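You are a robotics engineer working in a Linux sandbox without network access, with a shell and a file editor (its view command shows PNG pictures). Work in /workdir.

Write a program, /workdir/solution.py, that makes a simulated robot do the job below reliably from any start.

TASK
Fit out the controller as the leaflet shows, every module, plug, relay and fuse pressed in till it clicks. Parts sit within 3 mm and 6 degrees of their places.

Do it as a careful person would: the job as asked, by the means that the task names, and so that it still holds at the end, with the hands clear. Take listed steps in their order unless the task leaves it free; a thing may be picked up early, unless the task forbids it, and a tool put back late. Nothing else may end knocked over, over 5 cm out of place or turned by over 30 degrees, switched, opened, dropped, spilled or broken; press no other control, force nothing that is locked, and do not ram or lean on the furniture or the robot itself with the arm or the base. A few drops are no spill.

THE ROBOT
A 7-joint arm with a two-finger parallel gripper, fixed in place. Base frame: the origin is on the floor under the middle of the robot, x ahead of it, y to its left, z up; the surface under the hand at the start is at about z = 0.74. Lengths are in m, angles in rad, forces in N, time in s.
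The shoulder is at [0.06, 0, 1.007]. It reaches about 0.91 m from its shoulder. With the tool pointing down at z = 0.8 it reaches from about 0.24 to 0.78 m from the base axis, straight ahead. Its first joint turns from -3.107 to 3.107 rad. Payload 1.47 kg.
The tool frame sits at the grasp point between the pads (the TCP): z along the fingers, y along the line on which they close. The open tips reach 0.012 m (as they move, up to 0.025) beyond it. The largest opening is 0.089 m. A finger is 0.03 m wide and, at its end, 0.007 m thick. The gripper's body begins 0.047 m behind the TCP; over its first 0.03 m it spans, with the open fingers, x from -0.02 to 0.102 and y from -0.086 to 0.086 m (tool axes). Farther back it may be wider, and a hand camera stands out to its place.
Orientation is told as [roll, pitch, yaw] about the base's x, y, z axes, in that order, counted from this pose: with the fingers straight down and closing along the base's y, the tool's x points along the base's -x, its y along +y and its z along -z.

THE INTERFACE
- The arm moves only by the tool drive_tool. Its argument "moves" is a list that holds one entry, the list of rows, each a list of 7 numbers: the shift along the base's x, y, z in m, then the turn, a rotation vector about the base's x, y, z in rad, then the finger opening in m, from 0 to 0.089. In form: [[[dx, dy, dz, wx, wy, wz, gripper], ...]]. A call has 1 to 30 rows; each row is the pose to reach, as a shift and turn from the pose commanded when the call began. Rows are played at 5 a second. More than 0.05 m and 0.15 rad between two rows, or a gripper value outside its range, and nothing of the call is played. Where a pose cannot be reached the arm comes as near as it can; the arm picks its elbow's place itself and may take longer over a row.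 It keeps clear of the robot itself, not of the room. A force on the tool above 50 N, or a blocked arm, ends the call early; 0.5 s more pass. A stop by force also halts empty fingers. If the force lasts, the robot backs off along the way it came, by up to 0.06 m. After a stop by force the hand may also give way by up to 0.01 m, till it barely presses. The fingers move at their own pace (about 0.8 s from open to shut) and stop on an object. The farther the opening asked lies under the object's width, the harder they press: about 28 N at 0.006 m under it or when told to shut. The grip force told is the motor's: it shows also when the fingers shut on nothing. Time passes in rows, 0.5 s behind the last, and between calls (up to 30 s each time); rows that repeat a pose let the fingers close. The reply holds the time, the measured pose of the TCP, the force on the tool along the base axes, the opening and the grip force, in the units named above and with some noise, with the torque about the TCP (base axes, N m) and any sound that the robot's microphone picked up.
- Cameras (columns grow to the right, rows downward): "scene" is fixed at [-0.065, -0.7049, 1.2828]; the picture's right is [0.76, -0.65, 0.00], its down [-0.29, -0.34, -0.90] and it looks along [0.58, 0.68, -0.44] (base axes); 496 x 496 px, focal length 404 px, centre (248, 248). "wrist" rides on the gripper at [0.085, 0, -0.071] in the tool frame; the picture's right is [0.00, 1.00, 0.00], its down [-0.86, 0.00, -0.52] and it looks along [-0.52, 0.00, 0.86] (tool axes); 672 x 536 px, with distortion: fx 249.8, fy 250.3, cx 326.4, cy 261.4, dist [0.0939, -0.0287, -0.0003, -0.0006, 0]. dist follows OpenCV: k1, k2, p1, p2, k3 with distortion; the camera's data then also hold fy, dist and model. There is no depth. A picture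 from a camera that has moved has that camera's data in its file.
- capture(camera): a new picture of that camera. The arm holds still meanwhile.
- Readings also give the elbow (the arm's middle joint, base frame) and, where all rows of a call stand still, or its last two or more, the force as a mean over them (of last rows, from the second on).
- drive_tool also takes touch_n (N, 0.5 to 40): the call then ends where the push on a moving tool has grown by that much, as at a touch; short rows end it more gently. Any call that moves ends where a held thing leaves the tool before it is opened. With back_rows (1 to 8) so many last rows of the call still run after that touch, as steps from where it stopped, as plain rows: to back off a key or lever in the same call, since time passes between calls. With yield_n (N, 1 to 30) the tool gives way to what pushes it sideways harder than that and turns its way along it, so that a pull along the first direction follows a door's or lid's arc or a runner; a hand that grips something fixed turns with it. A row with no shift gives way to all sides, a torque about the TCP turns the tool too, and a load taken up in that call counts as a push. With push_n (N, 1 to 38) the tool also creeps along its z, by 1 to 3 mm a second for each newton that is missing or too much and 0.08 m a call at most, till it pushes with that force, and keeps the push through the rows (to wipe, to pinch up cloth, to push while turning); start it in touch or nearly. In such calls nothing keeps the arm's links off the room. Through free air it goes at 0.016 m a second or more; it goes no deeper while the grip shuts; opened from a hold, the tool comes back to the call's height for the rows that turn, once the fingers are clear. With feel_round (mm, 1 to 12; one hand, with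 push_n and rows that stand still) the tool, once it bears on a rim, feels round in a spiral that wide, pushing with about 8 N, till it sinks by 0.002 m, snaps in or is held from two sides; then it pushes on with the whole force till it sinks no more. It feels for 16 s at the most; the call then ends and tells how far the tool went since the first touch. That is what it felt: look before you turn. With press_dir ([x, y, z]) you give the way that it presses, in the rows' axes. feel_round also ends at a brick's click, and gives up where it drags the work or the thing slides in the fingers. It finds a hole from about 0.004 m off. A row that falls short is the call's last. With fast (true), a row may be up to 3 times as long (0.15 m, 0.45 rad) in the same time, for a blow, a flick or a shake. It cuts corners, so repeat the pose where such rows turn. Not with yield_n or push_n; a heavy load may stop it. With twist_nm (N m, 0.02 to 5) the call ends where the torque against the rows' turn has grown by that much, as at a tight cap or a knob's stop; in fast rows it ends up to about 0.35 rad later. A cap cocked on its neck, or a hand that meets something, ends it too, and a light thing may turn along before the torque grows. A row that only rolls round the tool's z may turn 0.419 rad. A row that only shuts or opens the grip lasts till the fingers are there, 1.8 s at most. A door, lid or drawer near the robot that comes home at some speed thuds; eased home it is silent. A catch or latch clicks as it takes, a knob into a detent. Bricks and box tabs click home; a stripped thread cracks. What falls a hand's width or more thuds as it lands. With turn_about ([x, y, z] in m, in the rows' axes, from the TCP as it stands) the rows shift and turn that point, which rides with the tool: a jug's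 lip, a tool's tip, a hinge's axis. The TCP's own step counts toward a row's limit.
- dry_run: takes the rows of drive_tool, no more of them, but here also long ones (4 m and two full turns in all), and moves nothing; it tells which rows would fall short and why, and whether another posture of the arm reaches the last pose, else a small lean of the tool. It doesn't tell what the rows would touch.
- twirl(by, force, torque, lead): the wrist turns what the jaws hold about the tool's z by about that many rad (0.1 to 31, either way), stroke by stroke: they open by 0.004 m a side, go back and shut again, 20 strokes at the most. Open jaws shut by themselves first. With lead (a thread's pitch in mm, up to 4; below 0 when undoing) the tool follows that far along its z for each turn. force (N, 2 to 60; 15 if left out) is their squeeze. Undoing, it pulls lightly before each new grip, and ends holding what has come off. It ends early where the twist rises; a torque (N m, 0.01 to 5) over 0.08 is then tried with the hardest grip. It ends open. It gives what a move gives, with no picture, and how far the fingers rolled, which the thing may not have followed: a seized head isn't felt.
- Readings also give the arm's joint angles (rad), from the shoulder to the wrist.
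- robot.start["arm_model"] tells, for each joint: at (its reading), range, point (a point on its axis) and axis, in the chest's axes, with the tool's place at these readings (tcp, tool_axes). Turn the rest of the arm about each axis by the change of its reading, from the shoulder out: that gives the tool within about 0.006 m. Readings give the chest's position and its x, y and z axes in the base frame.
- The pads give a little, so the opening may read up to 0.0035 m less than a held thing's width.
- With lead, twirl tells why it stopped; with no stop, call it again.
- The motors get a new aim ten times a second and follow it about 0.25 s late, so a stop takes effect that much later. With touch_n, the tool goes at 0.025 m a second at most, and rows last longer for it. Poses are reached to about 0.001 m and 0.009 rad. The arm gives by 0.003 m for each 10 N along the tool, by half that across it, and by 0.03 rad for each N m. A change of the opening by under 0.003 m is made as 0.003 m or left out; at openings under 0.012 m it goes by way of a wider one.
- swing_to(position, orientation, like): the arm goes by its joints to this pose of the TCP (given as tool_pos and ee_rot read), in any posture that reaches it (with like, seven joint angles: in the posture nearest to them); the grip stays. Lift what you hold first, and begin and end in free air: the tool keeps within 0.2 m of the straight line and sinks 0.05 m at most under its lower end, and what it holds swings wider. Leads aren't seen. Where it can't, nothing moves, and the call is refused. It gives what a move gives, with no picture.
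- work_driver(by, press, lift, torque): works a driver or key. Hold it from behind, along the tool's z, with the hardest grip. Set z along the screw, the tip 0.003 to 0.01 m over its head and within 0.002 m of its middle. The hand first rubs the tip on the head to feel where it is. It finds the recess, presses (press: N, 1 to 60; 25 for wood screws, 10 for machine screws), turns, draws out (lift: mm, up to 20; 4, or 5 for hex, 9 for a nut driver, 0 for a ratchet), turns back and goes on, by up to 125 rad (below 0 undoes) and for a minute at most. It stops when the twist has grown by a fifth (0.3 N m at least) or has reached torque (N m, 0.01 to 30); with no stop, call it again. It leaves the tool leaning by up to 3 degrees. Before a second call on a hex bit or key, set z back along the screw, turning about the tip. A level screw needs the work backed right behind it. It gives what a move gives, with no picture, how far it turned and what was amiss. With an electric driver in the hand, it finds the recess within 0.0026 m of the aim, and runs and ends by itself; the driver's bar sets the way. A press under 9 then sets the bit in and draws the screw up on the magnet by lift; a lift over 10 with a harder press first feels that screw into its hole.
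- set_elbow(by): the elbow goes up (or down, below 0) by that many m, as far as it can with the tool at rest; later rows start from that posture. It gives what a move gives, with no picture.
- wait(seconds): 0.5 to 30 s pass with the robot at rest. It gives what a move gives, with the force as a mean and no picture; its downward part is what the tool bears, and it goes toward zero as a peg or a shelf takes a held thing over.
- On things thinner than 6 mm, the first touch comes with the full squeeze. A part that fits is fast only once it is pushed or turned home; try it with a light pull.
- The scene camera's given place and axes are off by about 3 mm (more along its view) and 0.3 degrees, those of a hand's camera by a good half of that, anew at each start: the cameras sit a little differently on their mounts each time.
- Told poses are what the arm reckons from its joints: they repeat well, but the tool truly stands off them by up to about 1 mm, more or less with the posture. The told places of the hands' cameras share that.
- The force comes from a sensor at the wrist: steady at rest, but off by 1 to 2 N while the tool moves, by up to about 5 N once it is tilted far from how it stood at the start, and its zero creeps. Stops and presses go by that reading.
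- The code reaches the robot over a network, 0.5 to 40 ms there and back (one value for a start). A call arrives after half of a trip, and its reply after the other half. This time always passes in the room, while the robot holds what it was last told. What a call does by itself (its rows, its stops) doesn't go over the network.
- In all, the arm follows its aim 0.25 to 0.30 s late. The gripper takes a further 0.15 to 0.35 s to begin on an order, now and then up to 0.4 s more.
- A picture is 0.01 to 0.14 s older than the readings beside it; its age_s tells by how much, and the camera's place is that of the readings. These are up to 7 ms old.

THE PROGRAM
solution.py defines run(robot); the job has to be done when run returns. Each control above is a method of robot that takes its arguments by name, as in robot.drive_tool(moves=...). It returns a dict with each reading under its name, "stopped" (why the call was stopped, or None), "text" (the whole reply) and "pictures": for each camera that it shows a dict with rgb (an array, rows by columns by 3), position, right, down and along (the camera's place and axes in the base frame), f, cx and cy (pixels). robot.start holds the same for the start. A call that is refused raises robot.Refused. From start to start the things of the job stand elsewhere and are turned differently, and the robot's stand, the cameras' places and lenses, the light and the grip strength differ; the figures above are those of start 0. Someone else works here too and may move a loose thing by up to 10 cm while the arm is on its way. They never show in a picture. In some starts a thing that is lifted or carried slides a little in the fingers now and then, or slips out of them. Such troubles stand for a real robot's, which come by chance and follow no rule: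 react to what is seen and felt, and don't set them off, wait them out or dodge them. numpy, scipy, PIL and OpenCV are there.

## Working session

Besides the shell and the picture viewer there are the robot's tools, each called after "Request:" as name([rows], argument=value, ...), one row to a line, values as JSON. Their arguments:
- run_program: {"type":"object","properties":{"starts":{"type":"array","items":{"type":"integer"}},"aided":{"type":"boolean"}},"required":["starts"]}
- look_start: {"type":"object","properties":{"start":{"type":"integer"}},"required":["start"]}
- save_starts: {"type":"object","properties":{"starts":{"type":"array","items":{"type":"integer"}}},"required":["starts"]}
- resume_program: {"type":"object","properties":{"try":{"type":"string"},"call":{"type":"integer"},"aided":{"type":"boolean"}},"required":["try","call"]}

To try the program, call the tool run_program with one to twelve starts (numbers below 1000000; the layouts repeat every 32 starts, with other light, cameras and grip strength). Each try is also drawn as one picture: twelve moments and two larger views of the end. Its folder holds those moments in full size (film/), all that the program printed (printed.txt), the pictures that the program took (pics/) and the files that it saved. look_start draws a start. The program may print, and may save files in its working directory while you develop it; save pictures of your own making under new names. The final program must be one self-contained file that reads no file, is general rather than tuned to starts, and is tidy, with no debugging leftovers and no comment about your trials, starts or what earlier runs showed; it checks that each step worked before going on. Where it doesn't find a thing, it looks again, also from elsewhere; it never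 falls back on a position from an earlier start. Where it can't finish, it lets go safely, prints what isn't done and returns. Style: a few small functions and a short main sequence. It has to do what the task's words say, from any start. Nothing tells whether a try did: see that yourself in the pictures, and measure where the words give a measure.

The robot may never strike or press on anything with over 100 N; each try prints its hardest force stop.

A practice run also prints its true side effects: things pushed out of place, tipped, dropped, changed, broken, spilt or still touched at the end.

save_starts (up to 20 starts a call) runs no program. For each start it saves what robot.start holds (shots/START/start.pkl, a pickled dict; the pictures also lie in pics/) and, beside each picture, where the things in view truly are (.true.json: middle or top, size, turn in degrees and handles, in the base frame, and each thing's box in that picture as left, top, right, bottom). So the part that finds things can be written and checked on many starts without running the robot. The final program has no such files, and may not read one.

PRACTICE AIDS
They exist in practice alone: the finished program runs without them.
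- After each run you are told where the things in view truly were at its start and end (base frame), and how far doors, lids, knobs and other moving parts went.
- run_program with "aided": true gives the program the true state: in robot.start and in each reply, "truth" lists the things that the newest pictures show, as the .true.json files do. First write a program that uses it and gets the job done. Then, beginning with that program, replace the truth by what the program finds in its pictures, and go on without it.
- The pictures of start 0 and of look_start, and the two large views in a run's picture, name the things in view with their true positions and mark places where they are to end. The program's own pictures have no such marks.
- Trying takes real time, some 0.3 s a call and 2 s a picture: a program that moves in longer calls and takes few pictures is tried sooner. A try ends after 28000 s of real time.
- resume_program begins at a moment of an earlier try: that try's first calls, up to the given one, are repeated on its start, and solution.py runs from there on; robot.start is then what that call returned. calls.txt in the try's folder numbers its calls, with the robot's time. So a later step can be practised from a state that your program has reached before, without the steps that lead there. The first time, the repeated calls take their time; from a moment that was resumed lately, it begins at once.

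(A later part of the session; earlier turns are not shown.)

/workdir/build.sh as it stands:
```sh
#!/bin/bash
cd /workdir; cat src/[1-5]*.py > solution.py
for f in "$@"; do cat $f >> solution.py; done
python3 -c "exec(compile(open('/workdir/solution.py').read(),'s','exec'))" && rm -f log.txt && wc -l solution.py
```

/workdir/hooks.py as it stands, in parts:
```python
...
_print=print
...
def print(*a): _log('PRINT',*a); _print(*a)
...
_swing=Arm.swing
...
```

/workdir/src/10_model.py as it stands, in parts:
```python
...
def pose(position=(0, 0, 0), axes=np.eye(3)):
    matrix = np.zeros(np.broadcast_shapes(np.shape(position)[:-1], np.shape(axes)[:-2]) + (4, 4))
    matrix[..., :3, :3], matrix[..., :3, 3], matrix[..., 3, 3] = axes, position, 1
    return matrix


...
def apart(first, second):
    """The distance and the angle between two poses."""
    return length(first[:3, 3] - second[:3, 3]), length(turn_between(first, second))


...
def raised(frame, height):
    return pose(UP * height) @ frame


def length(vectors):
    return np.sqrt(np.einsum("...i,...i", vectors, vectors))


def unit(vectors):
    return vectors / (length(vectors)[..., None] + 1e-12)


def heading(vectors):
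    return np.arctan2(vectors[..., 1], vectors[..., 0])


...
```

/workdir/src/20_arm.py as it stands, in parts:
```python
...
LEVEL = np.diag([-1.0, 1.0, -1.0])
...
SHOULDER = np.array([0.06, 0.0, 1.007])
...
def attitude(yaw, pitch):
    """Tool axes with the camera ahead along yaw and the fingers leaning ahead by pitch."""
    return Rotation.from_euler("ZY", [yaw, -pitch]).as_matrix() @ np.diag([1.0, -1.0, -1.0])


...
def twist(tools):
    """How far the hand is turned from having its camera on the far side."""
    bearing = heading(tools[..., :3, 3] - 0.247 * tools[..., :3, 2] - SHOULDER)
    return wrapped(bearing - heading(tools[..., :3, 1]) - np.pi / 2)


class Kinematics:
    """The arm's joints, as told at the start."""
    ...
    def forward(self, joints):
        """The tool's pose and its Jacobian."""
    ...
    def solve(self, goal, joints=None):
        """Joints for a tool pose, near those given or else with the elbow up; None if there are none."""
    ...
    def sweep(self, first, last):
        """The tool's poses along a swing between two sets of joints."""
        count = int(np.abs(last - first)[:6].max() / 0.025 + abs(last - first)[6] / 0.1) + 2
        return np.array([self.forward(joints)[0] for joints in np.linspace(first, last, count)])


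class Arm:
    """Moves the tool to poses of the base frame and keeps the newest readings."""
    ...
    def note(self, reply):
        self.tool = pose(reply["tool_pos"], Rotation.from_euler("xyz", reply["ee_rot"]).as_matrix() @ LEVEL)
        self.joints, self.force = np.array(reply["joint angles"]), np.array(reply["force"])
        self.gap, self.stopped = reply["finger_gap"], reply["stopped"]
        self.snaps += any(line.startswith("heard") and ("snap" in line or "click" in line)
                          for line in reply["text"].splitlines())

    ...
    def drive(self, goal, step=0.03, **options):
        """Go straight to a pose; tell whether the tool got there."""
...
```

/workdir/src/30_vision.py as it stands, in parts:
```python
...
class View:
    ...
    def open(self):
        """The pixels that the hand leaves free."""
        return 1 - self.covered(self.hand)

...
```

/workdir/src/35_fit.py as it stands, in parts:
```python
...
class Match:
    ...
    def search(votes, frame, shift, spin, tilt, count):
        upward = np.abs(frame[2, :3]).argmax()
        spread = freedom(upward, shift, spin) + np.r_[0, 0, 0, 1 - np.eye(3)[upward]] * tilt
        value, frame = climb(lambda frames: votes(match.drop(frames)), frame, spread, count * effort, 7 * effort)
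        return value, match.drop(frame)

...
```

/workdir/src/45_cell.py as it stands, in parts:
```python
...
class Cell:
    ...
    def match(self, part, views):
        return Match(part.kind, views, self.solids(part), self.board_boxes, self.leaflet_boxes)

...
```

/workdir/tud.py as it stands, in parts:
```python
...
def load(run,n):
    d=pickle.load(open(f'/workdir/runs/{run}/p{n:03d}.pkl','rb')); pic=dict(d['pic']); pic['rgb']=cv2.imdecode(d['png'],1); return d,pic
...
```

```bash
cd /workdir && rm -rf runs/037*/pics; grep -v "  refine\| find " runs/037_start19/log.txt | cut -c1-260 | head -32; echo ......; sed -n '/MOVE blue plug/,$p' runs/037_start16/log.txt | grep -v "  refine" | cut -c1-220 | head -110; grep "plug\b.*MOVE\|MOVE\|UNSEATED" runs/037_start16/log.txt | cut -c1-200
```

```text
[8|11|p2] board 1.0 [643.2 -18.4 740. ] yaw-0 up[0.0, 0.0, 1.0]
[8|12|p2] leaflet 1.22 [748.7  69.5 740. ] yaw2 up[0.0, 0.0, 1.0]
[31|41|p8] calibrated [643.  -19.1 740.1] yaw0 up[0.0, 0.0, 1.0] [ 0.4 -0.4  2.5]
[31|41|p8]  SURVEY
[57|76|p18] leaflet 1.82 [746.8  61.2 740.1] yaw2 up[0.0, 0.0, 1.0]
[57|102|p18] MOVE power module seat from [763.7 431.2 768. ] yaw2 up[0.0, 0.0, 1.0] axis 1  lean 40 twist 0.6 tip [11.3  0.  -1. ]
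[97|137|p20]   held (array([-0. ,  0.7,  0. ]), [0.38, 0.4], ' ERR[-0.6  0.7  0.3] dyaw-0 tilt0')
[97|137|p20]   gripped 0.048 27.7
[99|141|p20]    REFUSED it found no way there; nothing moved [0.78, 0.65, -0.23, 1.61, -0.69, 0.38, 1.2] [0.55, 0.47, -0.51, 1.98, -1.95, -0.12, 2.17]
[99|141|p20]    route 1 3 [[674.0, 382.0, 884.0], [423.0, 154.0, 950.0], [639.0, 117.0, 835.0]]
[101|144|p20]    REFUSED it found no way there; nothing moved [0.41, -0.34, -0.01, 2.48, -0.01, 0.85, 0.06] [0.55, 0.47, -0.51, 1.98, -1.95, -0.12, 2.17]
[101|145|p20]    route 2 3 [[423.0, 153.0, 950.0], [405.0, 110.0, 1040.0], [639.0, 117.0, 835.0]]
[102|147|p20]    REFUSED it found no way there; nothing moved [0.31, -0.52, 0.0, 2.36, -0.0, 1.16, 0.05] [0.55, 0.47, -0.51, 1.98, -1.95, -0.12, 2.17]
[102|147|p20]    route 3 4 [[405.0, 110.0, 1040.0], [531.0, 144.0, 950.0], [541.0, 99.0, 950.0], [639.0, 117.0, 835.0]]
[104|151|p20]    REFUSED it found no way there; nothing moved [0.25, -0.01, -0.04, 2.15, -0.0, 0.86, 0.03] [0.55, 0.47, -0.51, 1.98, -1.95, -0.12, 2.17]
[104|151|p20] PRINT power module: there is no clear way
[108|158|p21]   slide 1.0 [-0.   0.  -0.1] [0. 0. 0.]  ERR[-0.7  1.1  0. ] dyaw-0 tilt1
[115|167|p21]    drive fell short [ 0.5 -0.2  3.9] [-0.1 -0.2 -0.2] [-1.2  0.5 -1.4] stopped in row 9: th
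[118|170|p21]  EXAMINE power module doubtful
[135|191|p24] MOVE power module seat from [763.  431.8 767.8] yaw2 up[0.0, 0.0, 1.0] axis 1  lean 40 twist 0.6 tip [11.3  0.  -1. ]
[147|204|p26]   held (array([ 0.2,  1. , -0. ]), [0.45, 0.55], ' ERR[-1.2  0.8  0.4] dyaw-0 tilt0')
[147|204|p26]   gripped 0.048 27.1
[149|208|p26]    REFUSED it found no way there; nothing moved [0.78, 0.65, -0.22, 1.61, -0.7, 0.39, 1.19] [0.56, 0.47, -0.51, 1.98, -1.95, -0.12, 2.17]
[149|208|p26]    route 1 3 [[672.0, 382.0, 884.0], [423.0, 154.0, 950.0], [638.0, 117.0, 834.0]]
[151|211|p26]    REFUSED it found no way there; nothing moved [0.41, -0.34, -0.01, 2.48, -0.01, 0.86, 0.07] [0.56, 0.47, -0.51, 1.98, -1.95, -0.12, 2.17]
[151|211|p26]    route 2 3 [[423.0, 154.0, 950.0], [405.0, 110.0, 1040.0], [638.0, 117.0, 834.0]]
[153|214|p26]    REFUSED it found no way there; nothing moved [0.31, -0.52, 0.0, 2.35, -0.01, 1.16, 0.05] [0.56, 0.47, -0.51, 1.98, -1.95, -0.12, 2.17]
[153|214|p26]    route 3 4 [[406.0, 110.0, 1040.0], [531.0, 144.0, 950.0], [541.0, 99.0, 950.0], [638.0, 117.0, 834.0]]
[155|218|p26]    REFUSED it found no way there; nothing moved [0.25, -0.01, -0.04, 2.15, 0.0, 0.86, 0.02] [0.56, 0.47, -0.51, 1.98, -1.95, -0.12, 2.17]
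[155|218|p26] PRINT power module: there is no clear way
[159|224|p27]   slide 1.0 [-0.1  0.  -0.1] [ 0. -0.  0.]  ERR[-0.2  0.7 -0.4] dyaw-0 tilt0
[165|232|p27]    drive fell short [0.3 0.8 4. ] [-0.1 -0.  -0.1] [-1.3  0.4 -0.8] stopped in row 9: th
......
[508|694|p43] MOVE blue plug seat from [483.1 198.4 752.8] yaw-31 up[0.0, 0.0, 1.0] axis 1  lean 0 twist 1.0 tip [-0.  0. -2.]
[519|706|p45]   held (array([-0.5,  0.2, -0. ]), [0.44, 0.58], ' ERR[-0.9  1.   0. ] dyaw0 tilt0')
[519|706|p45]   gripped 0.016 28.1
[528|722|p46]   slide 1.0 [ 0.2 -0.   0.2] [ 0.   0.2 -0. ]  ERR[-0.1  0.9  0.1] dyaw-0 tilt0
[531|726|p46]    drive fell short [ 0.6 -0.2  8.6] [ 0.1 -0.1 -0.1] [0.4 0.2 0.5] stopped in row 4: th
[549|762|p46]   press {'feel_round': 5} snaps 0 went [ 1.9  2.  -5.3] [13.9 -1.4  1.5]
[553|769|p47] UNSEATED input module  ERR[ 3.9  0.5 -6.4] dyaw0 tilt10
[553|769|p47]   slide 1.0 [-0.1 -0.1 -0.1] [ 0.   0.4 -0. ]  ERR[-0.8  0.3  0.5] dyaw0 tilt0
[556|774|p47]    drive fell short [ 1.4 -0.7 12.9] [ 0.1 -0.4 -0.1] [0.5 0.2 0.9] stopped in row 3: th
[559|779|p48]   slide 1.0 [-0.1 -0.1 -0.1] [ 0.   0.4 -0. ]  ERR[-0.7  0.8  0.3] dyaw-0 tilt0
[561|782|p48]    drive fell short [-0.5  0.3  1.7] [-0.  -0.2 -0.1] [0.4 0.3 1.1] stopped in row 2: th
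[562|784|p48]    drive fell short [ 0.   0.3 12.7] [-0.  -0.2 -0.1] [-0.4  0.1  1.5] stopped in row 3: th
[565|788|p49]   slide 1.0 [ 0.1 -0.1  0.1] [ 0.   0.5 -0. ]  ERR[-1.   0.9  0.1] dyaw-0 tilt0
[567|791|p49]    drive fell short [ 0.5 -0.1  1.9] [-0.  -0.4 -0.1] [0.1 0.4 1.6] stopped in row 2: th
[568|793|p49]    drive fell short [ 0.7 -0.1 12.9] [-0.  -0.4 -0.1] [0.2 0.2 1.4] stopped in row 3: th
[571|796|p50]   slide 1.0 [ 0.1 -0.1 -0. ] [ 0.   0.4 -0. ]  ERR[-1.   0.9  0.1] dyaw-0 tilt0
[574|799|p50]    drive fell short [ 0.8  0.  12.5] [-0.  -0.6 -0.1] [0.1 0.3 1.3] stopped in row 3: th
[577|803|p51]   slide 1.0 [-0.2 -0.1 -0.2] [ 0.   0.2 -0. ]  ERR[-0.6  0.7  0.2] dyaw-0 tilt0
[580|805|p51]    drive fell short [ 0.5 -0.  12.3] [ 0.3 -0.4 -0.1] [0.2 0.5 1.1] stopped in row 3: th
[585|810|p52]   slide 1.0 [-0.2 -0.  -0.2] [ 0.   0.1 -0. ]  ERR[-0.9  1.4 -0.1] dyaw0 tilt0
[589|813|p52]    drive fell short [0.3 0.2 3.9] [-0.2  0.1  0.2] [0.2 0.2 0.9] stopped in row 8: th
[591|815|p52] PRINT blue plug: it does not snap home
[592|816|p52]  EXAMINE blue plug doubtful
[609|827|p55]  find blue plug [53, 54, 55] region [0.484, 0.199, 0.048] 0.82 [483.4 198.9 753. ] yaw-31 up[0.0, 0.0, 1.0]  ERR[-0.6 -0.1  0. ] dyaw0 tilt0
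[609|827|p55] MOVE blue plug seat from [483.4 198.9 753.3] yaw-31 up[0.0, 0.0, 1.0] axis 1  lean 0 twist 1.0 tip [-0.  0. -2.]
[622|838|p57]   held (array([-0.1, -0.1, -0. ]), [0.45, 0.58], ' ERR[-0.9  1.2 -0.1] dyaw0 tilt0')
[622|838|p57]   gripped 0.016 27.7
[625|840|p57]    reply ['stopped: the held thing left the tool; the commanded pose is now the measured one']
[625|840|p57]    swing False [0.29, -0.02, -0.05, 0.17, 0.01, -0.16, 0.53] (np.float64(0.13309504914253198), np.float64(0.29296198223507663))
[625|840|p57] PRINT blue plug: it slipped out of the fingers
[627|841|p57]  EXAMINE blue plug lost
[642|854|p60]  find blue plug [58, 59, 60] region [0.547, 0.109, 0.255] 0.76 [482.7 140.1 748. ] yaw96 up[0.0, -1.0, -0.0]  ERR[-1.3  0.1 -3. ] dyaw3 tilt102
[642|855|p60]  EXAMINE blue plug doubtful
[659|867|p63]  find blue plug [61, 62, 63] region [0.483, 0.14, 0.048] 0.76 [482.8 139.9 748. ] yaw93 up[-0.0, -1.0, 0.0]  ERR[-1.2 -0.1 -3. ] dyaw0 tilt102
[659|871|p63] MOVE blue plug to [ 380. -440.  748.] yaw-49 up[0.0, 1.0, 0.0] from [482.9 139.9 749.1] yaw-86 up[0.0, 1.0, 0.0] axis 0  lean 0 twist 0.3 tip [ 0. -4.  4.]
[676|883|p65]   held (array([-1.5,  0.3,  0. ]), [0.74, 0.37], ' ERR[-2.5  0.3 -1.9] dyaw-180 tilt102')
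[676|883|p65]   gripped 0.0359 27.9
[682|889|p66]   slide 1.0 [-0.  -0.3  0.3] [-0.   0.2 -0. ]  ERR[-2.3 -1.5 -2.3] dyaw-179 tilt102
[686|895|p66]    drive fell short [ 0.4 -0.1  5.1] [ 0.1 -0.3 -0. ] [0.2 0.4 1.1] stopped in row 8: th
[688|896|p66]  EXAMINE blue plug doubtful
[705|908|p69]  find blue plug [67, 68, 69] region [0.38, -0.44, 0.045] 0.91 [ 382.6 -437.3  748. ] yaw-49 up[0.0, 1.0, 0.0]  ERR[-0.4  0.7  0. ] dyaw0 tilt90
[705|908|p69] MOVE blue plug to [380. -80. 753.] yaw-12 up[0.0, 0.0, 1.0] from [ 382.6 -437.4  748.1] yaw-49 up[0.0, 1.0, 0.0] axis 0  lean 60 twist -2.0 tip [ 0.   7.9 -2.3]
[716|917|p71]   held (array([-0.4,  0.4, -0. ]), [0.74, 0.81], ' ERR[-0.4 -0.2  0.3] dyaw141 tilt90')
[716|917|p71]   gripped 0.0359 27.5
[723|927|p72]   slide 1.0 [-0.  -0.4  0. ] [ 0.  -0.5 -0. ]  ERR[-0.5  0.1  0.9] dyaw-0 tilt0
[728|933|p72]    drive fell short [0.8 0.4 4.6] [-0.1 -0.2 -0.1] [0.2 0.8 1. ] stopped in row 8: th
[730|935|p72]  EXAMINE blue plug doubtful
[746|950|p75]  find blue plug [73, 74, 75] region [0.38, -0.08, 0.045] 0.79 [379.7 -79.8 753. ] yaw-12 up[0.0, 0.0, 1.0]  ERR[-0.3  0.2  0. ] dyaw-0 tilt0
[746|950|p75] MOVE blue plug seat from [379.8 -79.8 753.1] yaw-12 up[0.0, 0.0, 1.0] axis 1  lean 0 twist -0.0 tip [-0.  0. -2.]
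[759|962|p77]   held (array([-0. , -0.1,  0. ]), [0.53, 0.63], ' ERR[-0.5  0.3 -0.2] dyaw0 tilt0')
[759|962|p77]   gripped 0.016 27.6
[763|968|p78]   slide 1.0 [-0.5 -0.1 -0.4] [-0.  0.  0.]  ERR[-1.1  0.3 -0.6] dyaw0 tilt0
[766|971|p78]    drive fell short [ 0.1  0.4 12.2] [ 0.  -0.5  0.1] [0.5 0.5 0.9] stopped in row 3: th
[769|977|p79]   slide 1.0 [-0.2 -0.1 -0.2] [-0.   0.2  0. ]  ERR[-1.   0.8  0.2] dyaw0 tilt1
[772|981|p79]    drive fell short [ 0.6 -0.1 12.3] [ 0.1 -0.6  0.1] [0.1 1.  1.2] stopped in row 3: th
[775|986|p80]   slide 1.0 [-0.3 -0.1 -0.3] [-0.  0.  0.]  ERR[-1.7  0.6  0.2] dyaw0 tilt0
[777|989|p80]    drive fell short [-0.5  0.   1.1] [ 0.1 -0.1  0.1] [0.  0.8 1.1] stopped in row 2: th
[778|991|p80]    drive fell short [-0.2  0.  12.1] [ 0.2 -0.2  0.1] [0.4 1.  0.9] stopped in row 3: th
[781|997|p81]   slide 1.0 [-0.2 -0.1 -0.2] [-0.   0.1  0. ]  ERR[-0.9  0.8 -0.5] dyaw0 tilt0
[784|1000|p81]    drive fell short [ 0.5 -0.2 12.1] [ 0.1 -0.6  0.1] [0.2 0.8 1.4] stopped in row 3: th
[787|1005|p82]   slide 1.0 [-0.3 -0.1 -0.3] [-0.   0.1  0. ]  ERR[-0.6  0.9 -0.4] dyaw0 tilt1
[790|1010|p82]    drive fell short [ 0.5  0.1 12. ] [ 0.  -0.   0.1] [0.3 0.5 1.1] stopped in row 3: th
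[793|1015|p83]   slide 1.0 [-0.3 -0.1 -1.6] [ 0.  -0.3 -0. ]  ERR[-1.4  0.7 -0.7] dyaw0 tilt1
[796|1018|p83]    drive fell short [ 0.2  0.2 11.8] [-0.   0.2  0.1] [0.1 0.7 1.3] stopped in row 3: th
[800|1023|p84]   slide 1.0 [-0.  -0.1 -1.3] [ 0.  -0.2 -0. ]  ERR[-0.7  1.1 -0.3] dyaw0 tilt1
[804|1027|p84]    drive fell short [ 0.6 -0.   4.3] [-0.2  0.1  0.1] [0.1 0.6 1.1] stopped in row 8: th
[806|1029|p84] PRINT blue plug: it does not snap home
[807|1030|p84]  EXAMINE blue plug doubtful
[822|1045|p87]  find blue plug [85, 86, 87] region [0.379, -0.079, 0.045] 0.8 [379.  -79.5 753. ] yaw-12 up[0.0, 0.0, 1.0]  ERR[-1.   0.5  0. ] dyaw0 tilt0
[822|1046|p87] MOVE blue plug to [ 380. -460.  748.] yaw-50 up[0.0, 1.0, 0.0] from [378.9 -79.4 753. ] yaw168 up[-0.0, 0.0, -1.0] axis 0  lean 30 twist -1.2 tip [0.  7.9 2.3]
[834|1054|p89]   held (array([-0.6, -0.7,  0. ]), [0.7, 0.4], ' ERR[-0.5 -1.5 -0.4] dyaw-180 tilt0')
[834|1054|p89]   gripped 0.0359 27.9
[836|1055|p89]    REFUSED it found no way there; nothing moved [0.08, -0.16, 0.03, 2.75, -0.68, 0.85, -0.73] [-0.5, 0.65, -0.07, 1.81, -0.97, 1.33, 2.46]
[836|1055|p89]    route 1 3 [[343.0, -55.0, 811.0], [394.0, -217.0, 950.0], [395.0, -448.0, 801.0]]
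[843|1064|p90]   slide 1.0 [ 0.   0.6 -0.2] [-0.   0.7 -0. ]  ERR[-0.3  0.3 -1.1] dyaw70 tilt90
[847|1068|p90]    drive fell short [ 0.4 -0.2  4. ] [-0.1  0.1  0.1] [0.3 1.1 1.3] stopped in row 9: th
[849|1070|p90]  EXAMINE blue plug doubtful
[863|1081|p93]  find blue plug [91, 92, 93] region [0.379, -0.46, 0.045] 0.9 [ 379.8 -459.5  748. ] yaw-50 up[-0.0, -1.0, 0.0]  ERR[-0.2  0.5  0. ] dyaw-180 tilt90
[863|1082|p93] MOVE blue plug to [380. -80. 753.] yaw-12 up[0.0, 0.0, 1.0] from [ 379.6 -459.6  748. ] yaw-50 up[-0.0, 1.0, -0.0] axis 0  lean 60 twist -2.0 tip [ 0.   7.9 -2.3]
[874|1091|p95]   held (array([ 0., -0.,  0.]), [0.73, 0.56], ' ERR[-0.1  0.5  0. ] dyaw88 tilt90')
[874|1091|p95]   gripped 0.0359 27.8
[876|1093|p95]    reply ['stopped in row 6: the held thing left the tool; the commanded pose is now the measured one']
[876|1093|p95]    drive fell short [ 0.3  0.2 -0.4] [ 0.   0.1 -0. ] [0.2 0.3 0.4] stopped in row 6: th
[876|1093|p95] PRINT blue plug: it slipped out of the fingers
[877|1094|p95]    reply ['heard: thud, thud']
[877|1094|p95]  EXAMINE blue plug lost
[59|109|p18] MOVE power module seat from [653.1 419.8 768. ] yaw2 up[0.0, 0.0, 1.0] axis 1  lean 10 twist 0.6 tip [ 1.4  0.  -7.9]
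[141|206|p21] MOVE processor module seat from [ 650.8 -235.8  768. ] yaw-11 up[0.0, 0.0, 1.0] axis 1  lean 0 twist -0.2 tip [-0.  0. -8.]
[195|277|p24] MOVE input module seat from [697.9 318.2 768. ] yaw-14 up[0.0, 0.0, 1.0] axis 1  lean 5 twist 0.7 tip [ 0.5  0.  -6. ]
[240|333|p27] MOVE output module seat from [ 724.3 -459.2  768. ] yaw-27 up[0.0, 0.0, 1.0] axis 1  lean 25 twist -0.2 tip [7.3 0.  3.4]
[282|390|p30] MOVE analogue module seat from [ 691.  -330.8  767.8] yaw7 up[0.0, 0.0, 1.0] axis 1  lean 5 twist -0.6 tip [ 0.5  0.  -6. ]
[354|484|p34] MOVE bus module seat from [672.  216.3 767.6] yaw-3 up[0.0, 0.0, 1.0] axis 1  lean 0 twist 0.4 tip [-0.  0. -8.]
[398|542|p37] MOVE supply plug seat from [ 479.4 -138.6  753. ] yaw7 up[0.0, 0.0, 1.0] axis 1  lean 0 twist -0.4 tip [0. 0. 0.]
[452|620|p40] MOVE memory key seat from [461.2 295.3 753. ] yaw26 up[0.0, 0.0, 1.0] axis 1  lean 0 twist 0.2 tip [ 4.  0. -2.]
[508|694|p43] MOVE blue plug seat from [483.1 198.4 752.8] yaw-31 up[0.0, 0.0, 1.0] axis 1  lean 0 twist 1.0 tip [-0.  0. -2.]
[553|769|p47] UNSEATED input module  ERR[ 3.9  0.5 -6.4] dyaw0 tilt10
[609|827|p55] MOVE blue plug seat from [483.4 198.9 753.3] yaw-31 up[0.0, 0.0, 1.0] axis 1  lean 0 twist 1.0 tip [-0.  0. -2.]
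[659|871|p63] MOVE blue plug to [ 380. -440.  748.] yaw-49 up[0.0, 1.0, 0.0] from [482.9 139.9 749.1] yaw-86 up[0.0, 1.0, 0.0] axis 0  lean 0 twist 0.3 tip [ 0. -4.  4.]
[705|908|p69] MOVE blue plug to [380. -80. 753.] yaw-12 up[0.0, 0.0, 1.0] from [ 382.6 -437.4  748.1] yaw-49 up[0.0, 1.0, 0.0] axis 0  lean 60 twist -2.0 tip [ 0.   7.9 -2.3]
[746|950|p75] MOVE blue plug seat from [379.8 -79.8 753.1] yaw-12 up[0.0, 0.0, 1.0] axis 1  lean 0 twist -0.0 tip [-0.  0. -2.]
[822|1046|p87] MOVE blue plug to [ 380. -460.  748.] yaw-50 up[0.0, 1.0, 0.0] from [378.9 -79.4 753. ] yaw168 up[-0.0, 0.0, -1.0] axis 0  lean 30 twist -1.2 tip [0.  7.9 2.3]
[863|1082|p93] MOVE blue plug to [380. -80. 753.] yaw-12 up[0.0, 0.0, 1.0] from [ 379.6 -459.6  748. ] yaw-50 up[-0.0, 1.0, -0.0] axis 0  lean 60 twist -2.0 tip [ 0.   7.9 -2.3]
```

```bash
cd /workdir && cat > tstat2.py <<'E'
import glob,re,sys,numpy as np,collections
np.set_printoptions(precision=1,suppress=True,linewidth=200)
rows=[]
for f in sorted(sum((glob.glob(f'runs/{p}_*/log.txt') for p in sys.argv[1:]),[])):
    name=None; L=open(f).read().split('\n')
    for i,l in enumerate(L):
        m=re.search(r'MOVE (.*?) (seat|to) ',l)
        if m: name=m[1]; k=0
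        m=re.match(r"\[(\d+).*press \{'feel_round': \d\} snaps (\d) went \[(.*?)\] \[(.*?)\]",l)
        if m:
            j=next((j for j in range(i-1,i-5,-1) if 'fell short' in L[j]),None)
            if j is None: continue
            t=re.match(r'\[(\d+).*?short \[(.*?)\]',L[j]); k+=1
            e=next((re.search(r'ERR\[(.*?)\]',L[q]) for q in range(j,j-6,-1) if 'slide' in L[q]),None)
            rows.append((f[5:-8],name,k,float(t[2].split()[2]),int(m[1])-int(t[1]),int(m[2]),np.array(m[3].split(),float),np.array(m[4].split(),float),e and e[1],any('UNSEATED' in x for x in L[i:i+4])))
for group in ('module','plug|key','relay','fuse'):
    R=[r for r in rows if re.search(group,r[1]) and '193' not in r[0]]
    print(group,len(R),'snap',sum(r[5]>0 for r in R))
    for lo,hi in zip(range(0,15),range(1,16)):
        S=[r for r in R if lo<=r[3]<hi]
        if S: print('  touch',lo,len(S),'snap',sum(r[5]>0 for r in S),'dur',np.percentile([r[4] for r in S],[10,50,90,100]),'long',sum(r[4]>12 for r in S),'|dxy| med/max',np.round(np.percentile([np.hypot(*r[6][:2]) for r in S],[50,100]),1))
print()
for r in rows:
    if re.search('plug|key',r[1]) and '193' not in r[0] and (r[4]>12 or not r[5] or r[-1]): print(*r)
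E
python3 tstat2.py 025 027 030 032 033 037; grep -h UNSEATED runs/02[2-9]*/log.txt runs/03*/log.txt | wc -l; grep UNSEATED runs/02[2-9]*/log.txt runs/03*/log.txt | cut -c1-150
```

```text
module 371 snap 330
  touch 6 32 snap 30 dur [ 5.   7.5 16.9 19. ] long 5 |dxy| med/max [0.9 2.3]
  touch 7 153 snap 138 dur [ 4.  7. 17. 19.] long 24 |dxy| med/max [0.9 5.1]
  touch 8 151 snap 132 dur [ 4.  7. 11. 20.] long 13 |dxy| med/max [1.1 5.5]
  touch 9 32 snap 27 dur [ 4.   6.  15.6 19. ] long 4 |dxy| med/max [0.9 6.1]
  touch 10 3 snap 3 dur [ 4.2  5.   9.  10. ] long 0 |dxy| med/max [2. 2.]
plug|key 339 snap 326
  touch 4 5 snap 4 dur [ 2.8  6.   9.8 11. ] long 0 |dxy| med/max [1.9 3.4]
  touch 5 48 snap 41 dur [ 3.  7.  9. 19.] long 3 |dxy| med/max [0.7 4.8]
  touch 6 98 snap 96 dur [ 3.  7.  9. 18.] long 5 |dxy| med/max [0.6 5.2]
  touch 7 143 snap 142 dur [ 3.  6.  9. 19.] long 3 |dxy| med/max [0.5 4.3]
  touch 8 44 snap 42 dur [ 3.   6.5  8.  19. ] long 2 |dxy| med/max [0.7 4.6]
  touch 9 1 snap 1 dur [16. 16. 16. 16.] long 1 |dxy| med/max [1.7 1.7]
relay 284 snap 270
  touch 6 25 snap 24 dur [ 4.   9.  10.6 15. ] long 2 |dxy| med/max [1.7 3.1]
  touch 7 138 snap 131 dur [ 3.  9. 15. 19.] long 23 |dxy| med/max [1.6 6.6]
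  touch 8 111 snap 105 dur [ 3.  9. 16. 19.] long 22 |dxy| med/max [1.3 7.3]
  touch 9 10 snap 10 dur [ 4.   9.  17.1 18. ] long 2 |dxy| med/max [1.2 2.5]
fuse 163 snap 162
  touch 4 2 snap 2 dur [5.4 7.  8.6 9. ] long 0 |dxy| med/max [2.8 3.7]
  touch 5 25 snap 24 dur [ 3.   4.   5.6 11. ] long 0 |dxy| med/max [1.6 3.1]
  touch 6 68 snap 68 dur [ 3.  4.  6. 12.] long 0 |dxy| med/max [0.5 3.5]
  touch 7 51 snap 51 dur [ 3.  4.  7. 10.] long 0 |dxy| med/max [0.4 2.5]
  touch 8 16 snap 16 dur [ 3.   3.5  5.  11. ] long 0 |dxy| med/max [0.4 1.5]
  touch 9 1 snap 1 dur [4. 4. 4. 4.] long 0 |dxy| med/max [0.7 0.7]

025_start100 supply plug 1 5.4 2 0 [-1.4 -0.1 -0.5] [-1.5  0.3  2.4] -1.7  1.6 -0.9 False
025_start100 green plug 1 5.7 18 1 [-4.6  0.8 -5.1] [0.7 0.7 0.1] -0.2  1.7 -0.  False
025_start102 supply plug 1 7.1 19 0 [ 0.5  2.1 -4.7] [ 3.1 -6.   1.7] -0.7  0.6 -0.2 False
025_start102 memory key 1 6.0 18 1 [ 0.5 -1.1 -6.8] [0.4 0.9 0.8] -0.9  0.4 -0.2 False
025_start102 yellow plug 1 6.5 13 1 [ 1.2  0.3 -7.6] [-0.5 -0.6  0.9] -1.4  0.5 -0.8 False
025_start75 supply plug 1 6.3 18 0 [-1.4 -1.3 -3.3] [ 5.9 -0.3  5.4]  0.5  0.1 -0.5 False
025_start75 memory key 1 5.3 3 0 [-1.5  0.  -6.4] [-1.1 -0.2  2.2] -0.6 -0.8 -1.3 False
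025_start75 memory key 2 5.0 3 0 [-1.5 -0.5 -5.6] [-0.8  0.3  2. ]  0.4  0.  -1.  False
025_start75 memory key 3 5.5 2 0 [-1.8 -0.2 -6.4] [-0.8 -0.3  1.7] -0.2  0.2 -1.2 False
025_start75 memory key 4 6.2 4 0 [-2.8 -0.8 -7.2] [0.8 0.2 1.6] -0.2 -0.4 -0.7 False
025_start75 memory key 5 5.1 2 0 [-1.3 -0.2 -5.9] [-0.7 -0.3  1.2] -0.  -0.2 -1.1 False
025_start75 memory key 6 4.9 2 0 [-1.6  0.3 -5.8] [-0.3  0.   1. ]  0.2  0.1 -1.2 False
027_start128 green plug 1 6.1 17 1 [-1.7 -1.5 -6.6] [1.5 0.1 0.3] -1.2  2.2 -1.  False
030_start132 supply plug 1 5.9 19 0 [-3.6 -0.7 -2.3] [10.5 -1.3  1.8] -0.4  0.8 -0.2 False
030_start132 supply plug 2 7.1 16 1 [ 0.9 -1.8 -7.5] [ 0.2 -0.1  0.4] -0.2  0.3  0.2 False
032_start160 memory key 1 5.3 19 0 [-4.7 -0.7 -2.6] [ 7.4 -2.5  1.1] -1.1  0.4 -1.6 True
032_start160 memory key 2 9.4 16 1 [  0.4  -1.7 -10.9] [-0.1  0.7  1. ] -0.1  0.2 -1.3 False
032_start167 memory key 1 6.4 15 1 [ 2.4 -4.6 -5.8] [0.4 0.3 1.2] -0.4  0.8 -0.2 False
032_start167 green plug 1 7.0 17 1 [-2.7 -0.7 -7.1] [ 3.1 -0.5 -1.2] -1.5  0.3 -0.5 False
033_start192 supply plug 1 8.8 19 0 [ 4.4 -1.3 -5. ] [-0.5  2.8  2.1] 0.2 0.3 0.1 False
037_start16 blue plug 1 8.6 18 0 [ 1.9  2.  -5.3] [13.9 -1.4  1.5] -0.1  0.9  0.1 True
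6
runs/025_start100/log.txt:[647|666|p65] UNSEATED green plug  ERR[ 2.9  2.  -0.9] dyaw-1 tilt2
runs/026_start100/log.txt:[651|417|p1] UNSEATED green plug  ERR[ 2.9  2.  -0.9] dyaw-1 tilt2
runs/032_start160/log.txt:[477|700|p51] UNSEATED processor module  ERR[ 1.8  0.2 -3.5] dyaw-0 tilt5
runs/033_start193/log.txt:[1187|1403|p112] UNSEATED bus module  ERR[ 1.1 -3.3 -1.6] dyaw0 tilt6
runs/034_start193/log.txt:[746|850|p8] UNSEATED bus module  ERR[ 2.1 -2.3 -2.6] dyaw0 tilt4
runs/037_start16/log.txt:[553|769|p47] UNSEATED input module  ERR[ 3.9  0.5 -6.4] dyaw0 tilt10
```

```bash
cd /workdir && cat > ttr.py <<'E'
import pickle,glob,sys,numpy as np
last={}
for f in sorted(glob.glob(f'runs/{sys.argv[1]}/p*.pkl')):
    d=pickle.load(open(f,'rb'))
    for t in d['truth'] or []:
        if 'module' in t['name'] and abs(t['centre'][0]-0.646)<0.01 and t['centre'][2]<0.8 and abs(t['centre'][1])<0.17:
            v=np.r_[np.array(t['centre'])*1000,t['tilt']]
            if t['name'] not in last or np.abs(v-last[t['name']]).max()>0.9: print(f[-8:-4],t['name'],v); last[t['name']]=v
E
python3 ttr.py 037_start16; sed -n '/MOVE input module/,/MOVE supply/p' runs/037_start16/log.txt | grep -v "  refine" | cut -c1-170
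```

```text
p022 grey power module [646. 116. 787.   0.]
p025 black processor module [646.  48. 787.   0.]
p028 blue input module [646. -10. 787.   0.]
p031 red output module [646. -62. 787.   0.]
p034 red output module [646. -59. 789.   5.]
p035 yellow analogue module [ 646. -114.  788.    0.]
p038 green bus module [ 646. -166.  787.    0.]
p047 blue input module [641. -10. 794.  10.]
p048 blue input module [641. -10. 793.   8.]
p050 blue input module [642. -10. 793.   8.]
p081 blue input module [642. -10. 793.   7.]
p082 blue input module [642. -10. 792.   7.]
[195|277|p24] MOVE input module seat from [697.9 318.2 768. ] yaw-14 up[0.0, 0.0, 1.0] axis 1  lean 5 twist 0.7 tip [ 0.5  0.  -6. ]
[206|289|p26]   held (array([ 0. ,  0.1, -0. ]), [0.37, 0.56], ' ERR[-0.6  1.  -0.5] dyaw0 tilt0')
[206|289|p26]   gripped 0.0281 27.7
[211|297|p27]   slide 1.0 [-0.1  0.1 -7. ] [ 0.  -0.3 -0. ]  ERR[-1.3  0.3 -0.6] dyaw-0 tilt0
[218|306|p27]    drive fell short [ 0.9 -0.   6.5] [ 0.1 -0.2 -0.1] [ 1.3  0.1 -0.9] stopped in row 6: th
[226|319|p27]   press {'feel_round': 5} snaps 1 went [-1.2  0.2 -5.8] [ 2.9  0.2 -0.6]
[235|326|p27]    drive fell short [ 0.9 -0.1  4.7] [-0.1 -0.   0.2] [-0.1  0.1  1. ] stopped in row 12: t
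[238|331|p27]   press {'slant': 0.42} snaps 0 went [-1.4  0.3 -1.3] [ 1.8 -0.1  2.7]
[240|333|p27] MOVE output module seat from [ 724.3 -459.2  768. ] yaw-27 up[0.0, 0.0, 1.0] axis 1  lean 25 twist -0.2 tip [7.3 0.  3.4]
[251|343|p29]   held (array([-0., -0.,  0.]), [0.47, 0.65], ' ERR[-0.3  1.1 -0.5] dyaw-0 tilt0')
[251|343|p29]   gripped 0.0281 28.2
[255|352|p30]   slide 1.0 [-0.4 -0.  -0.2] [ 0.  -0.4 -0. ]  ERR[-0.7 -0.1 -0.2] dyaw-0 tilt0
[260|361|p30]    drive fell short [ 0.9 -0.1  8.3] [ 0.1 -0.2 -0.2] [ 0.6  0.2 -1.3] stopped in row 5: th
[266|373|p30]   press {'feel_round': 5} snaps 1 went [-1.8  0.2 -7.4] [0.6 0.4 0.2]
[278|383|p30]    drive fell short [ 0.8 -0.3  4.7] [-0.  -0.1 -0. ] [0.2 0.2 0.7] stopped in row 22: t
[281|388|p30]   press {'slant': 0.42} snaps 0 went [-0.7  0.4 -1.2] [1.6 0.3 2.8]
[282|390|p30] MOVE analogue module seat from [ 691.  -330.8  767.8] yaw7 up[0.0, 0.0, 1.0] axis 1  lean 5 twist -0.6 tip [ 0.5  0.  -6. ]
[295|402|p32]   held (array([-0.1,  0.5,  0. ]), [0.51, 0.66], ' ERR[-0.6  0.8  0.3] dyaw0 tilt0')
[295|402|p32]   gripped 0.0281 27.6
[299|408|p33]   slide 1.0 [-0.   0.  -0.1] [ 0.   0.1 -0. ]  ERR[-1.   1.1 -0.7] dyaw0 tilt0
[303|414|p33]    drive fell short [ 0.8 -0.1  7.1] [ 0.  -0.2  0.2] [ 1.1  0.  -1.6] stopped in row 6: th
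[322|442|p33]   press {'feel_round': 5} snaps 0 went [-0.2  1.3 -3.6] [  2.5 -11.9   0.7]
[327|448|p34]   slide 1.0 [-0.   0.  -0.1] [ 0.   0.1 -0. ]  ERR[-1.2  0.9 -0.8] dyaw0 tilt0
[331|453|p34]    drive fell short [0.5 0.1 7. ] [-0.  -0.2 -0. ] [ 0.6  0.  -0.4] stopped in row 6: th
[340|467|p34]   press {'feel_round': 5} snaps 1 went [-0.7 -0.3 -6.2] [2.2 0.2 0.4]
[349|476|p34]    drive fell short [0.9 0.2 4.7] [ 0.1 -0.2  0. ] [0.1 0.  1. ] stopped in row 12: t
[353|481|p34]   press {'slant': 0.42} snaps 0 went [-1.   0.4 -1.2] [1.6 0.3 3.4]
[354|484|p34] MOVE bus module seat from [672.  216.3 767.6] yaw-3 up[0.0, 0.0, 1.0] axis 1  lean 0 twist 0.4 tip [-0.  0. -8.]
[365|496|p36]   held (array([ 0.3,  0.5, -0. ]), [0.61, 0.5], ' ERR[-1.3  0.7  0.1] dyaw0 tilt0')
[365|496|p36]   gripped 0.0281 28.1
[372|506|p37]   slide 1.0 [-1.   0.1 -0.6] [ 0.  -0.3 -0. ]  ERR[-2.1  0.9 -0.5] dyaw-0 tilt0
[378|516|p37]    drive fell short [0.6 0.3 7.4] [ 0.   0.3 -0.1] [ 0.3  0.5 -1.1] stopped in row 5: th
[384|525|p37]   press {'feel_round': 5} snaps 1 went [-0.5 -0.2 -8.3] [ 0.1  0.6 -0.1]
[393|533|p37]    drive fell short [-0.4  0.   3.6] [-0.1 -0.2 -0.1] [-0.3  0.1  1. ] stopped in row 12: t
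[396|540|p37]   press {'slant': 0.42} snaps 0 went [-0.1  0.1  0. ] [ 0.9 -0.4  3.3]
[398|542|p37] MOVE supply plug seat from [ 479.4 -138.6  753. ] yaw7 up[0.0, 0.0, 1.0] axis 1  lean 0 twist -0.4 tip [0. 0. 0.]
```

```bash
cd /workdir && ls shots | head -40 | tr '\n' ' '; cat > tik.py <<'E'
from tud import *
st=pickle.load(open(sorted(glob.glob('shots/*/start.pkl'))[0],'rb')); K=Kinematics(st); print(K.range.T)
def family(goal):
    out=[]
    for j3 in np.arange(-1.2,1.21,0.3):
        b=heading(goal[:3,3]-0.247*goal[:3,2]-SHOULDER)
        for j6 in (1.2,-0.6):
            q=K.solve(goal,np.array([b-0.5*j3,0.4,j3,1.8,0,j6,twist(goal)]))
            if q is not None: print(round(j3,1),j6,q)
def path(a,b):
    S=K.sweep(np.array(a),np.array(b))[:,:3,3]; d=unit(S[-1]-S[0]); r=S-S[0]
    print('off line',np.round(length(r-np.outer(r@d,d)).max(),3),'sink',np.round(min(S[0,2],S[-1,2])-S[:,2].min(),3))
g=[0.55, 0.47, -0.51, 1.98, -1.95, -0.12, 2.17]
G=K.forward(np.array(g))[0]; print(G); family(G)
for a in ([0.78, 0.65, -0.23, 1.61, -0.69, 0.38, 1.2],[0.41, -0.34, -0.01, 2.48, -0.01, 0.85, 0.06],[0.25, -0.01, -0.04, 2.15, -0.0, 0.86, 0.03]): path(a,g)
path([0.32, 0.33, -0.21, 2.04, -2.16, 0.03, 2.28],[0.2, 0.52, -0.0, 1.64, -0.0, 0.99, 0.19])
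path([1.09, 0.37, -0.01, 2.05, -0.59, 0.99, -0.84],[0.02, 0.35, -0.03, 2.29, -0.92, 1.32, 2.67])
path([0.79, 1.17, -0.13, 0.85, -0.75, 0.89, 1.52],[0.41, 0.39, -0.31, 2.0, -2.21, 0.01, 2.38])
path([0.48, 0.64, 0.09, 1.82, 0.94, 1.23, -2.42],[0.63, 0.34, 0.04, 2.08, 0.73, 0.97, 0.91])
path([0.37, 0.02, 0.0, 2.46, -0.52, 1.02, -0.67],[0.91, 1.07, -0.09, 1.12, -0.86, 1.52, 2.27])
E
python3 tik.py; grep -h "no clear\|MOVE" runs/037_start19/log.txt | cut -c1-170 | tail -4; grep -n "capture" runs/037_start19/calls.txt | sed -n 18,21p; grep -n "capture" runs/037_start16/calls.txt | sed -n 55p
```

```text
0 1 10 11 12 13 14 15 2 3 4 5 6 7 8 9 [[-3.05 -2.02 -3.05 -0.05 -3.05 -1.66 -3.05]
 [ 3.05  2.06  3.05  3.16  3.05  3.11  3.05]]
[[ 0.77 -0.01  0.64  0.64]
 [-0.01 -1.   -0.    0.11]
 [ 0.64 -0.   -0.77  0.84]
 [ 0.    0.    0.    1.  ]]
-1.2 1.2 [ 0.65  0.44 -0.37  2.29  0.37 -0.24 -0.01]
-1.2 -0.6 [ 0.79  0.48 -0.69  2.27 -0.56 -0.24  0.87]
-0.9 1.2 [ 0.68  0.44 -0.42  2.3   0.23 -0.24  0.13]
-0.9 -0.6 [ 0.76  0.46 -0.62  2.3  -0.33 -0.24  0.65]
-0.6 1.2 [ 0.72  0.45 -0.51  2.31  0.   -0.24  0.34]
-0.6 -0.6 [ 0.72  0.45 -0.5   2.31  0.01 -0.24  0.33]
-0.3 1.2 [ 0.78  0.47 -0.66  2.28 -0.46 -0.24  0.77]
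-0.3 -0.6 [ 0.65  0.44 -0.35  2.29  0.4  -0.24 -0.04]
0.0 1.2 [ 0.88  0.57 -0.9   2.14 -1.21 -0.31  1.55]
0.0 -0.6 [ 0.55  0.44 -0.19  2.24  0.8  -0.25 -0.43]
0.3 1.2 [ 0.16  0.4  -0.08  2.05 -1.79  0.04  1.88]
0.3 -0.6 [ 0.41  0.45  0.01  2.15  1.17 -0.29 -0.82]
0.6 1.2 [-0.15  0.41  0.27  2.07 -1.79  0.15  1.8 ]
0.6 -0.6 [ 0.17  0.48  0.28  2.09  1.33 -0.39 -1.06]
0.9 1.2 [-0.39  0.45  0.54  2.09 -1.8   0.25  1.75]
0.9 -0.6 [-0.04  0.54  0.54  2.06  1.36 -0.49 -1.17]
1.2 1.2 [-0.58  0.51  0.76  2.1  -1.82  0.35  1.7 ]
1.2 -0.6 [-0.18  0.6   0.71  2.05  1.35 -0.58 -1.23]
off line 0.047 sink 0.0
off line 0.092 sink 0.0
off line 0.103 sink 0.0
off line 0.112 sink 0.0
off line 0.092 sink 0.008
off line 0.116 sink 0.0
off line 0.003 sink 0.0
off line 0.051 sink 0.0
[644|823|p90] MOVE power module seat from [755.3 445.9 767.6] yaw5 up[0.0, 0.0, 1.0] axis 1  lean 40 twist 0.6 tip [11.3  0.  -1. ]
[663|840|p92] PRINT power module: there is no clear way
[692|866|p96] MOVE power module seat from [753.9 447.2 767.5] yaw5 up[0.0, 0.0, 1.0] axis 1  lean 40 twist 0.6 tip [11.3  0.  -1. ]
[710|882|p98] PRINT power module: there is no clear way
55:55 56.6 s capture
60:60 90.6 s capture
64:64 96.7 s capture
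72:72 108.5 s capture
348:348 609.1 s capture
```

```bash
cd /workdir && cat > exp16.py <<'E'
def run(robot):
    arm=Arm(robot); K=arm.kinematics
    hub=pose((0.5,0.1,0.98),attitude(0.2,0.15)); qh=K.solve(hub)
    def attempt(tag,goal,like):
        _swing(arm,hub,qh)
        ang=Rotation.from_matrix(goal[:3,:3]@LEVEL).as_euler('xyz').tolist()
        try:
            r=robot.swing_to(position=goal[:3,3].tolist(),orientation=ang,**({} if like is None else {'like':list(map(float,like))})); arm.note(r); arm.aim=arm.tool
            _print(tag,None if like is None else np.round(like,2).tolist(),'->',np.round(arm.joints,2).tolist())
        except robot.Refused as e: _print(tag,None if like is None else np.round(like,2).tolist(),'REFUSED')
    G=K.forward(np.array([0.55, 0.47, -0.51, 1.98, -1.95, -0.12, 2.17]))[0]
    b=heading(G[:3,3]-0.247*G[:3,2]-SHOULDER)
    attempt('own',G,K.solve(G)); attempt('none',G,None); attempt('hub',G,qh)
    for j3,j6 in [(-0.6,1.2),(0,1.2),(0,-0.6),(0.3,1.2),(0.3,-0.6),(0.9,1.2),(0.9,-0.6)]:
        attempt('fam',G,K.solve(G,np.array([b-0.5*j3,0.4,j3,1.8,0,j6,twist(G)])))
    _swing(arm,hub,qh); _print('drive',arm.drive(raised(G,0.03)),np.round(arm.joints,2).tolist(),apart(arm.tool,raised(G,0.03)))
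    for pitch in (0.5,0.6,0.7,0.8):
        for x,y in ((0.639,0.116),(0.639,-0.01),(0.639,-0.166)):
            T=pose((x,y,0.85),attitude(0,pitch)); attempt(f'pitch {pitch} y {y}',T,K.solve(T))
E
./build.sh hooks.py exp16.py
```

```text
1495 solution.py
```

Request:
run_program(starts=[19], aided=true)

```text
start 19: the program ran to its end; ended at 106 s after 46 calls; force stops 0; side effects: none; picture: runs/038_start19/film.png
truly, at the start (base frame, m): grey power module middle [0.766, 0.43, 0.771], turned -88.0 degrees; orange supply plug middle [0.655, -0.235, 0.753], turned -106.0 degrees; black processor module middle [0.761, -0.233, 0.771], turned -60.0 degrees; purple memory key middle [0.514, 0.359, 0.753], turned -132.0 degrees; blue input module middle [0.666, 0.357, 0.771], turned -108.0 degrees; blue terminal plug middle [0.568, 0.186, 0.753], turned -81.0 degrees; red output module middle [0.778, -0.424, 0.771], turned -104.0 degrees; red terminal plug middle [0.634, -0.285, 0.753], turned -131.0 degrees; yellow analogue module middle [0.736, -0.352, 0.771], turned -107.0 degrees; yellow terminal plug middle [0.458, -0.309, 0.753], turned -111.0 degrees; green bus module middle [0.654, 0.263, 0.771], turned -95.0 degrees; green terminal plug middle [0.668, 0.205, 0.753], turned -85.0 degrees; plug-in relay middle [0.474, 0.4, 0.758], turned -91.0 degrees; plug-in relay middle [0.544, -0.227, 0.758], turned -99.0 degrees; plug-in relay middle [0.379, 0.221, 0.758], turned -118.0 degrees; plug-in relay middle [0.436, -0.223, 0.758], turned -70.0 degrees
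truly, at the end (base frame, m): grey power module middle [0.766, 0.43, 0.771], turned -88.0 degrees; orange supply plug middle [0.655, -0.235, 0.753], turned -106.0 degrees; black processor module middle [0.761, -0.233, 0.771], turned -60.0 degrees; purple memory key middle [0.514, 0.359, 0.753], turned -132.0 degrees; blue input module middle [0.666, 0.357, 0.771], turned -108.0 degrees; blue terminal plug middle [0.568, 0.186, 0.753], turned -81.0 degrees; red output module middle [0.778, -0.424, 0.771], turned -104.0 degrees; red terminal plug middle [0.634, -0.285, 0.753], turned -131.0 degrees; yellow analogue module middle [0.736, -0.352, 0.771], turned -107.0 degrees; yellow terminal plug middle [0.458, -0.309, 0.753], turned -111.0 degrees; green bus module middle [0.654, 0.263, 0.771], turned -95.0 degrees; green terminal plug middle [0.668, 0.205, 0.753], turned -85.0 degrees; plug-in relay middle [0.474, 0.4, 0.758], turned -91.0 degrees; plug-in relay middle [0.544, -0.227, 0.758], turned -99.0 degrees; plug-in relay middle [0.379, 0.221, 0.758], turned -118.0 degrees; plug-in relay middle [0.436, -0.223, 0.758], turned -70.0 degrees
own [0.55, 0.47, -0.52, 1.98, -1.95, -0.12, 2.17] -> [0.48, 0.45, -0.43, 2.0, -1.88, -0.09, 2.08]
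none None -> [0.67, 0.44, -0.41, 2.3, 0.24, -0.24, 0.11]
hub [0.23, -0.18, -0.0, 2.23, -0.0, 0.93, 0.03] -> [0.67, 0.44, -0.41, 2.31, 0.23, -0.24, 0.12]
fam [0.72, 0.45, -0.51, 2.31, 0.0, -0.24, 0.34] -> [0.7, 0.44, -0.48, 2.31, 0.07, -0.23, 0.27]
fam [0.88, 0.57, -0.9, 2.14, -1.22, -0.31, 1.55] -> [0.9, 0.58, -0.92, 2.14, -1.21, -0.31, 1.55]
fam [0.55, 0.44, -0.19, 2.24, 0.8, -0.25, -0.43] -> [0.55, 0.44, -0.18, 2.23, 0.81, -0.25, -0.44]
fam [0.16, 0.4, -0.08, 2.05, -1.79, 0.04, 1.88] -> [0.11, 0.4, -0.02, 2.05, -1.81, 0.05, 1.89]
fam [0.41, 0.45, 0.01, 2.15, 1.17, -0.29, -0.82] -> [0.48, 0.45, -0.07, 2.18, 1.08, -0.27, -0.71]
fam [-0.39, 0.45, 0.54, 2.09, -1.8, 0.25, 1.75] -> [-0.38, 0.45, 0.53, 2.09, -1.79, 0.25, 1.74]
fam [-0.04, 0.54, 0.54, 2.06, 1.36, -0.49, -1.17] -> [0.0, 0.52, 0.48, 2.07, 1.36, -0.47, -1.15]
drive True [0.63, 0.36, -0.58, 2.18, -1.12, -0.11, 1.31] (np.float64(0.0007922651096988323), np.float64(0.0029818366585090605))
pitch 0.5 y 0.116 [0.24, 0.34, -0.07, 2.17, -0.43, 0.16, 0.59] -> [0.26, 0.34, -0.09, 2.17, -0.41, 0.16, 0.58]
pitch 0.5 y -0.01 [-0.02, 0.31, 0.01, 2.24, 0.05, 0.09, -0.06] -> [-0.02, 0.31, 0.0, 2.24, 0.04, 0.09, -0.05]
pitch 0.5 y -0.166 [-0.34, 0.37, 0.08, 2.11, 0.51, 0.21, -0.75] -> [-0.35, 0.37, 0.08, 2.1, 0.51, 0.21, -0.75]
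pitch 0.6 y 0.116 [0.35, 0.35, -0.23, 2.2, -0.77, 0.01, 0.93] -> [0.4, 0.35, -0.28, 2.21, -0.7, 0.0, 0.86]
pitch 0.6 y -0.01 [-0.05, 0.31, 0.04, 2.31, 0.09, -0.08, -0.1] -> [-0.05, 0.31, 0.04, 2.31, 0.08, -0.08, -0.1]
pitch 0.6 y -0.166 [-0.39, 0.38, 0.17, 2.12, 0.89, 0.1, -1.11] -> [-0.39, 0.38, 0.17, 2.12, 0.89, 0.1, -1.11]
pitch 0.7 y 0.116 [0.54, 0.41, -0.5, 2.07, -1.63, -0.1, 1.81] -> [0.49, 0.4, -0.44, 2.07, -1.62, -0.08, 1.79]
pitch 0.7 y -0.01 [-0.1, 0.34, 0.09, 2.37, 0.07, -0.26, -0.09] -> [-0.09, 0.33, 0.09, 2.37, 0.07, -0.26, -0.09]
pitch 0.7 y -0.166 [-0.45, 0.4, 0.27, 2.07, 1.46, 0.05, -1.68] -> [-0.44, 0.39, 0.26, 2.07, 1.45, 0.06, -1.66]
pitch 0.8 y 0.116 [0.39, 0.39, -0.27, 2.0, -2.31, 0.04, 2.49] -> [0.31, 0.38, -0.18, 2.01, -2.27, 0.06, 2.42]
pitch 0.8 y -0.01 [-0.11, 0.38, 0.1, 2.41, 0.03, -0.44, -0.07] -> [-0.11, 0.37, 0.09, 2.41, 0.01, -0.43, -0.05]
pitch 0.8 y -0.166 [-0.44, 0.4, 0.23, 2.02, 2.0, 0.11, -2.23] -> [-0.46, 0.4, 0.25, 2.02, 1.99, 0.11, -2.22]
```

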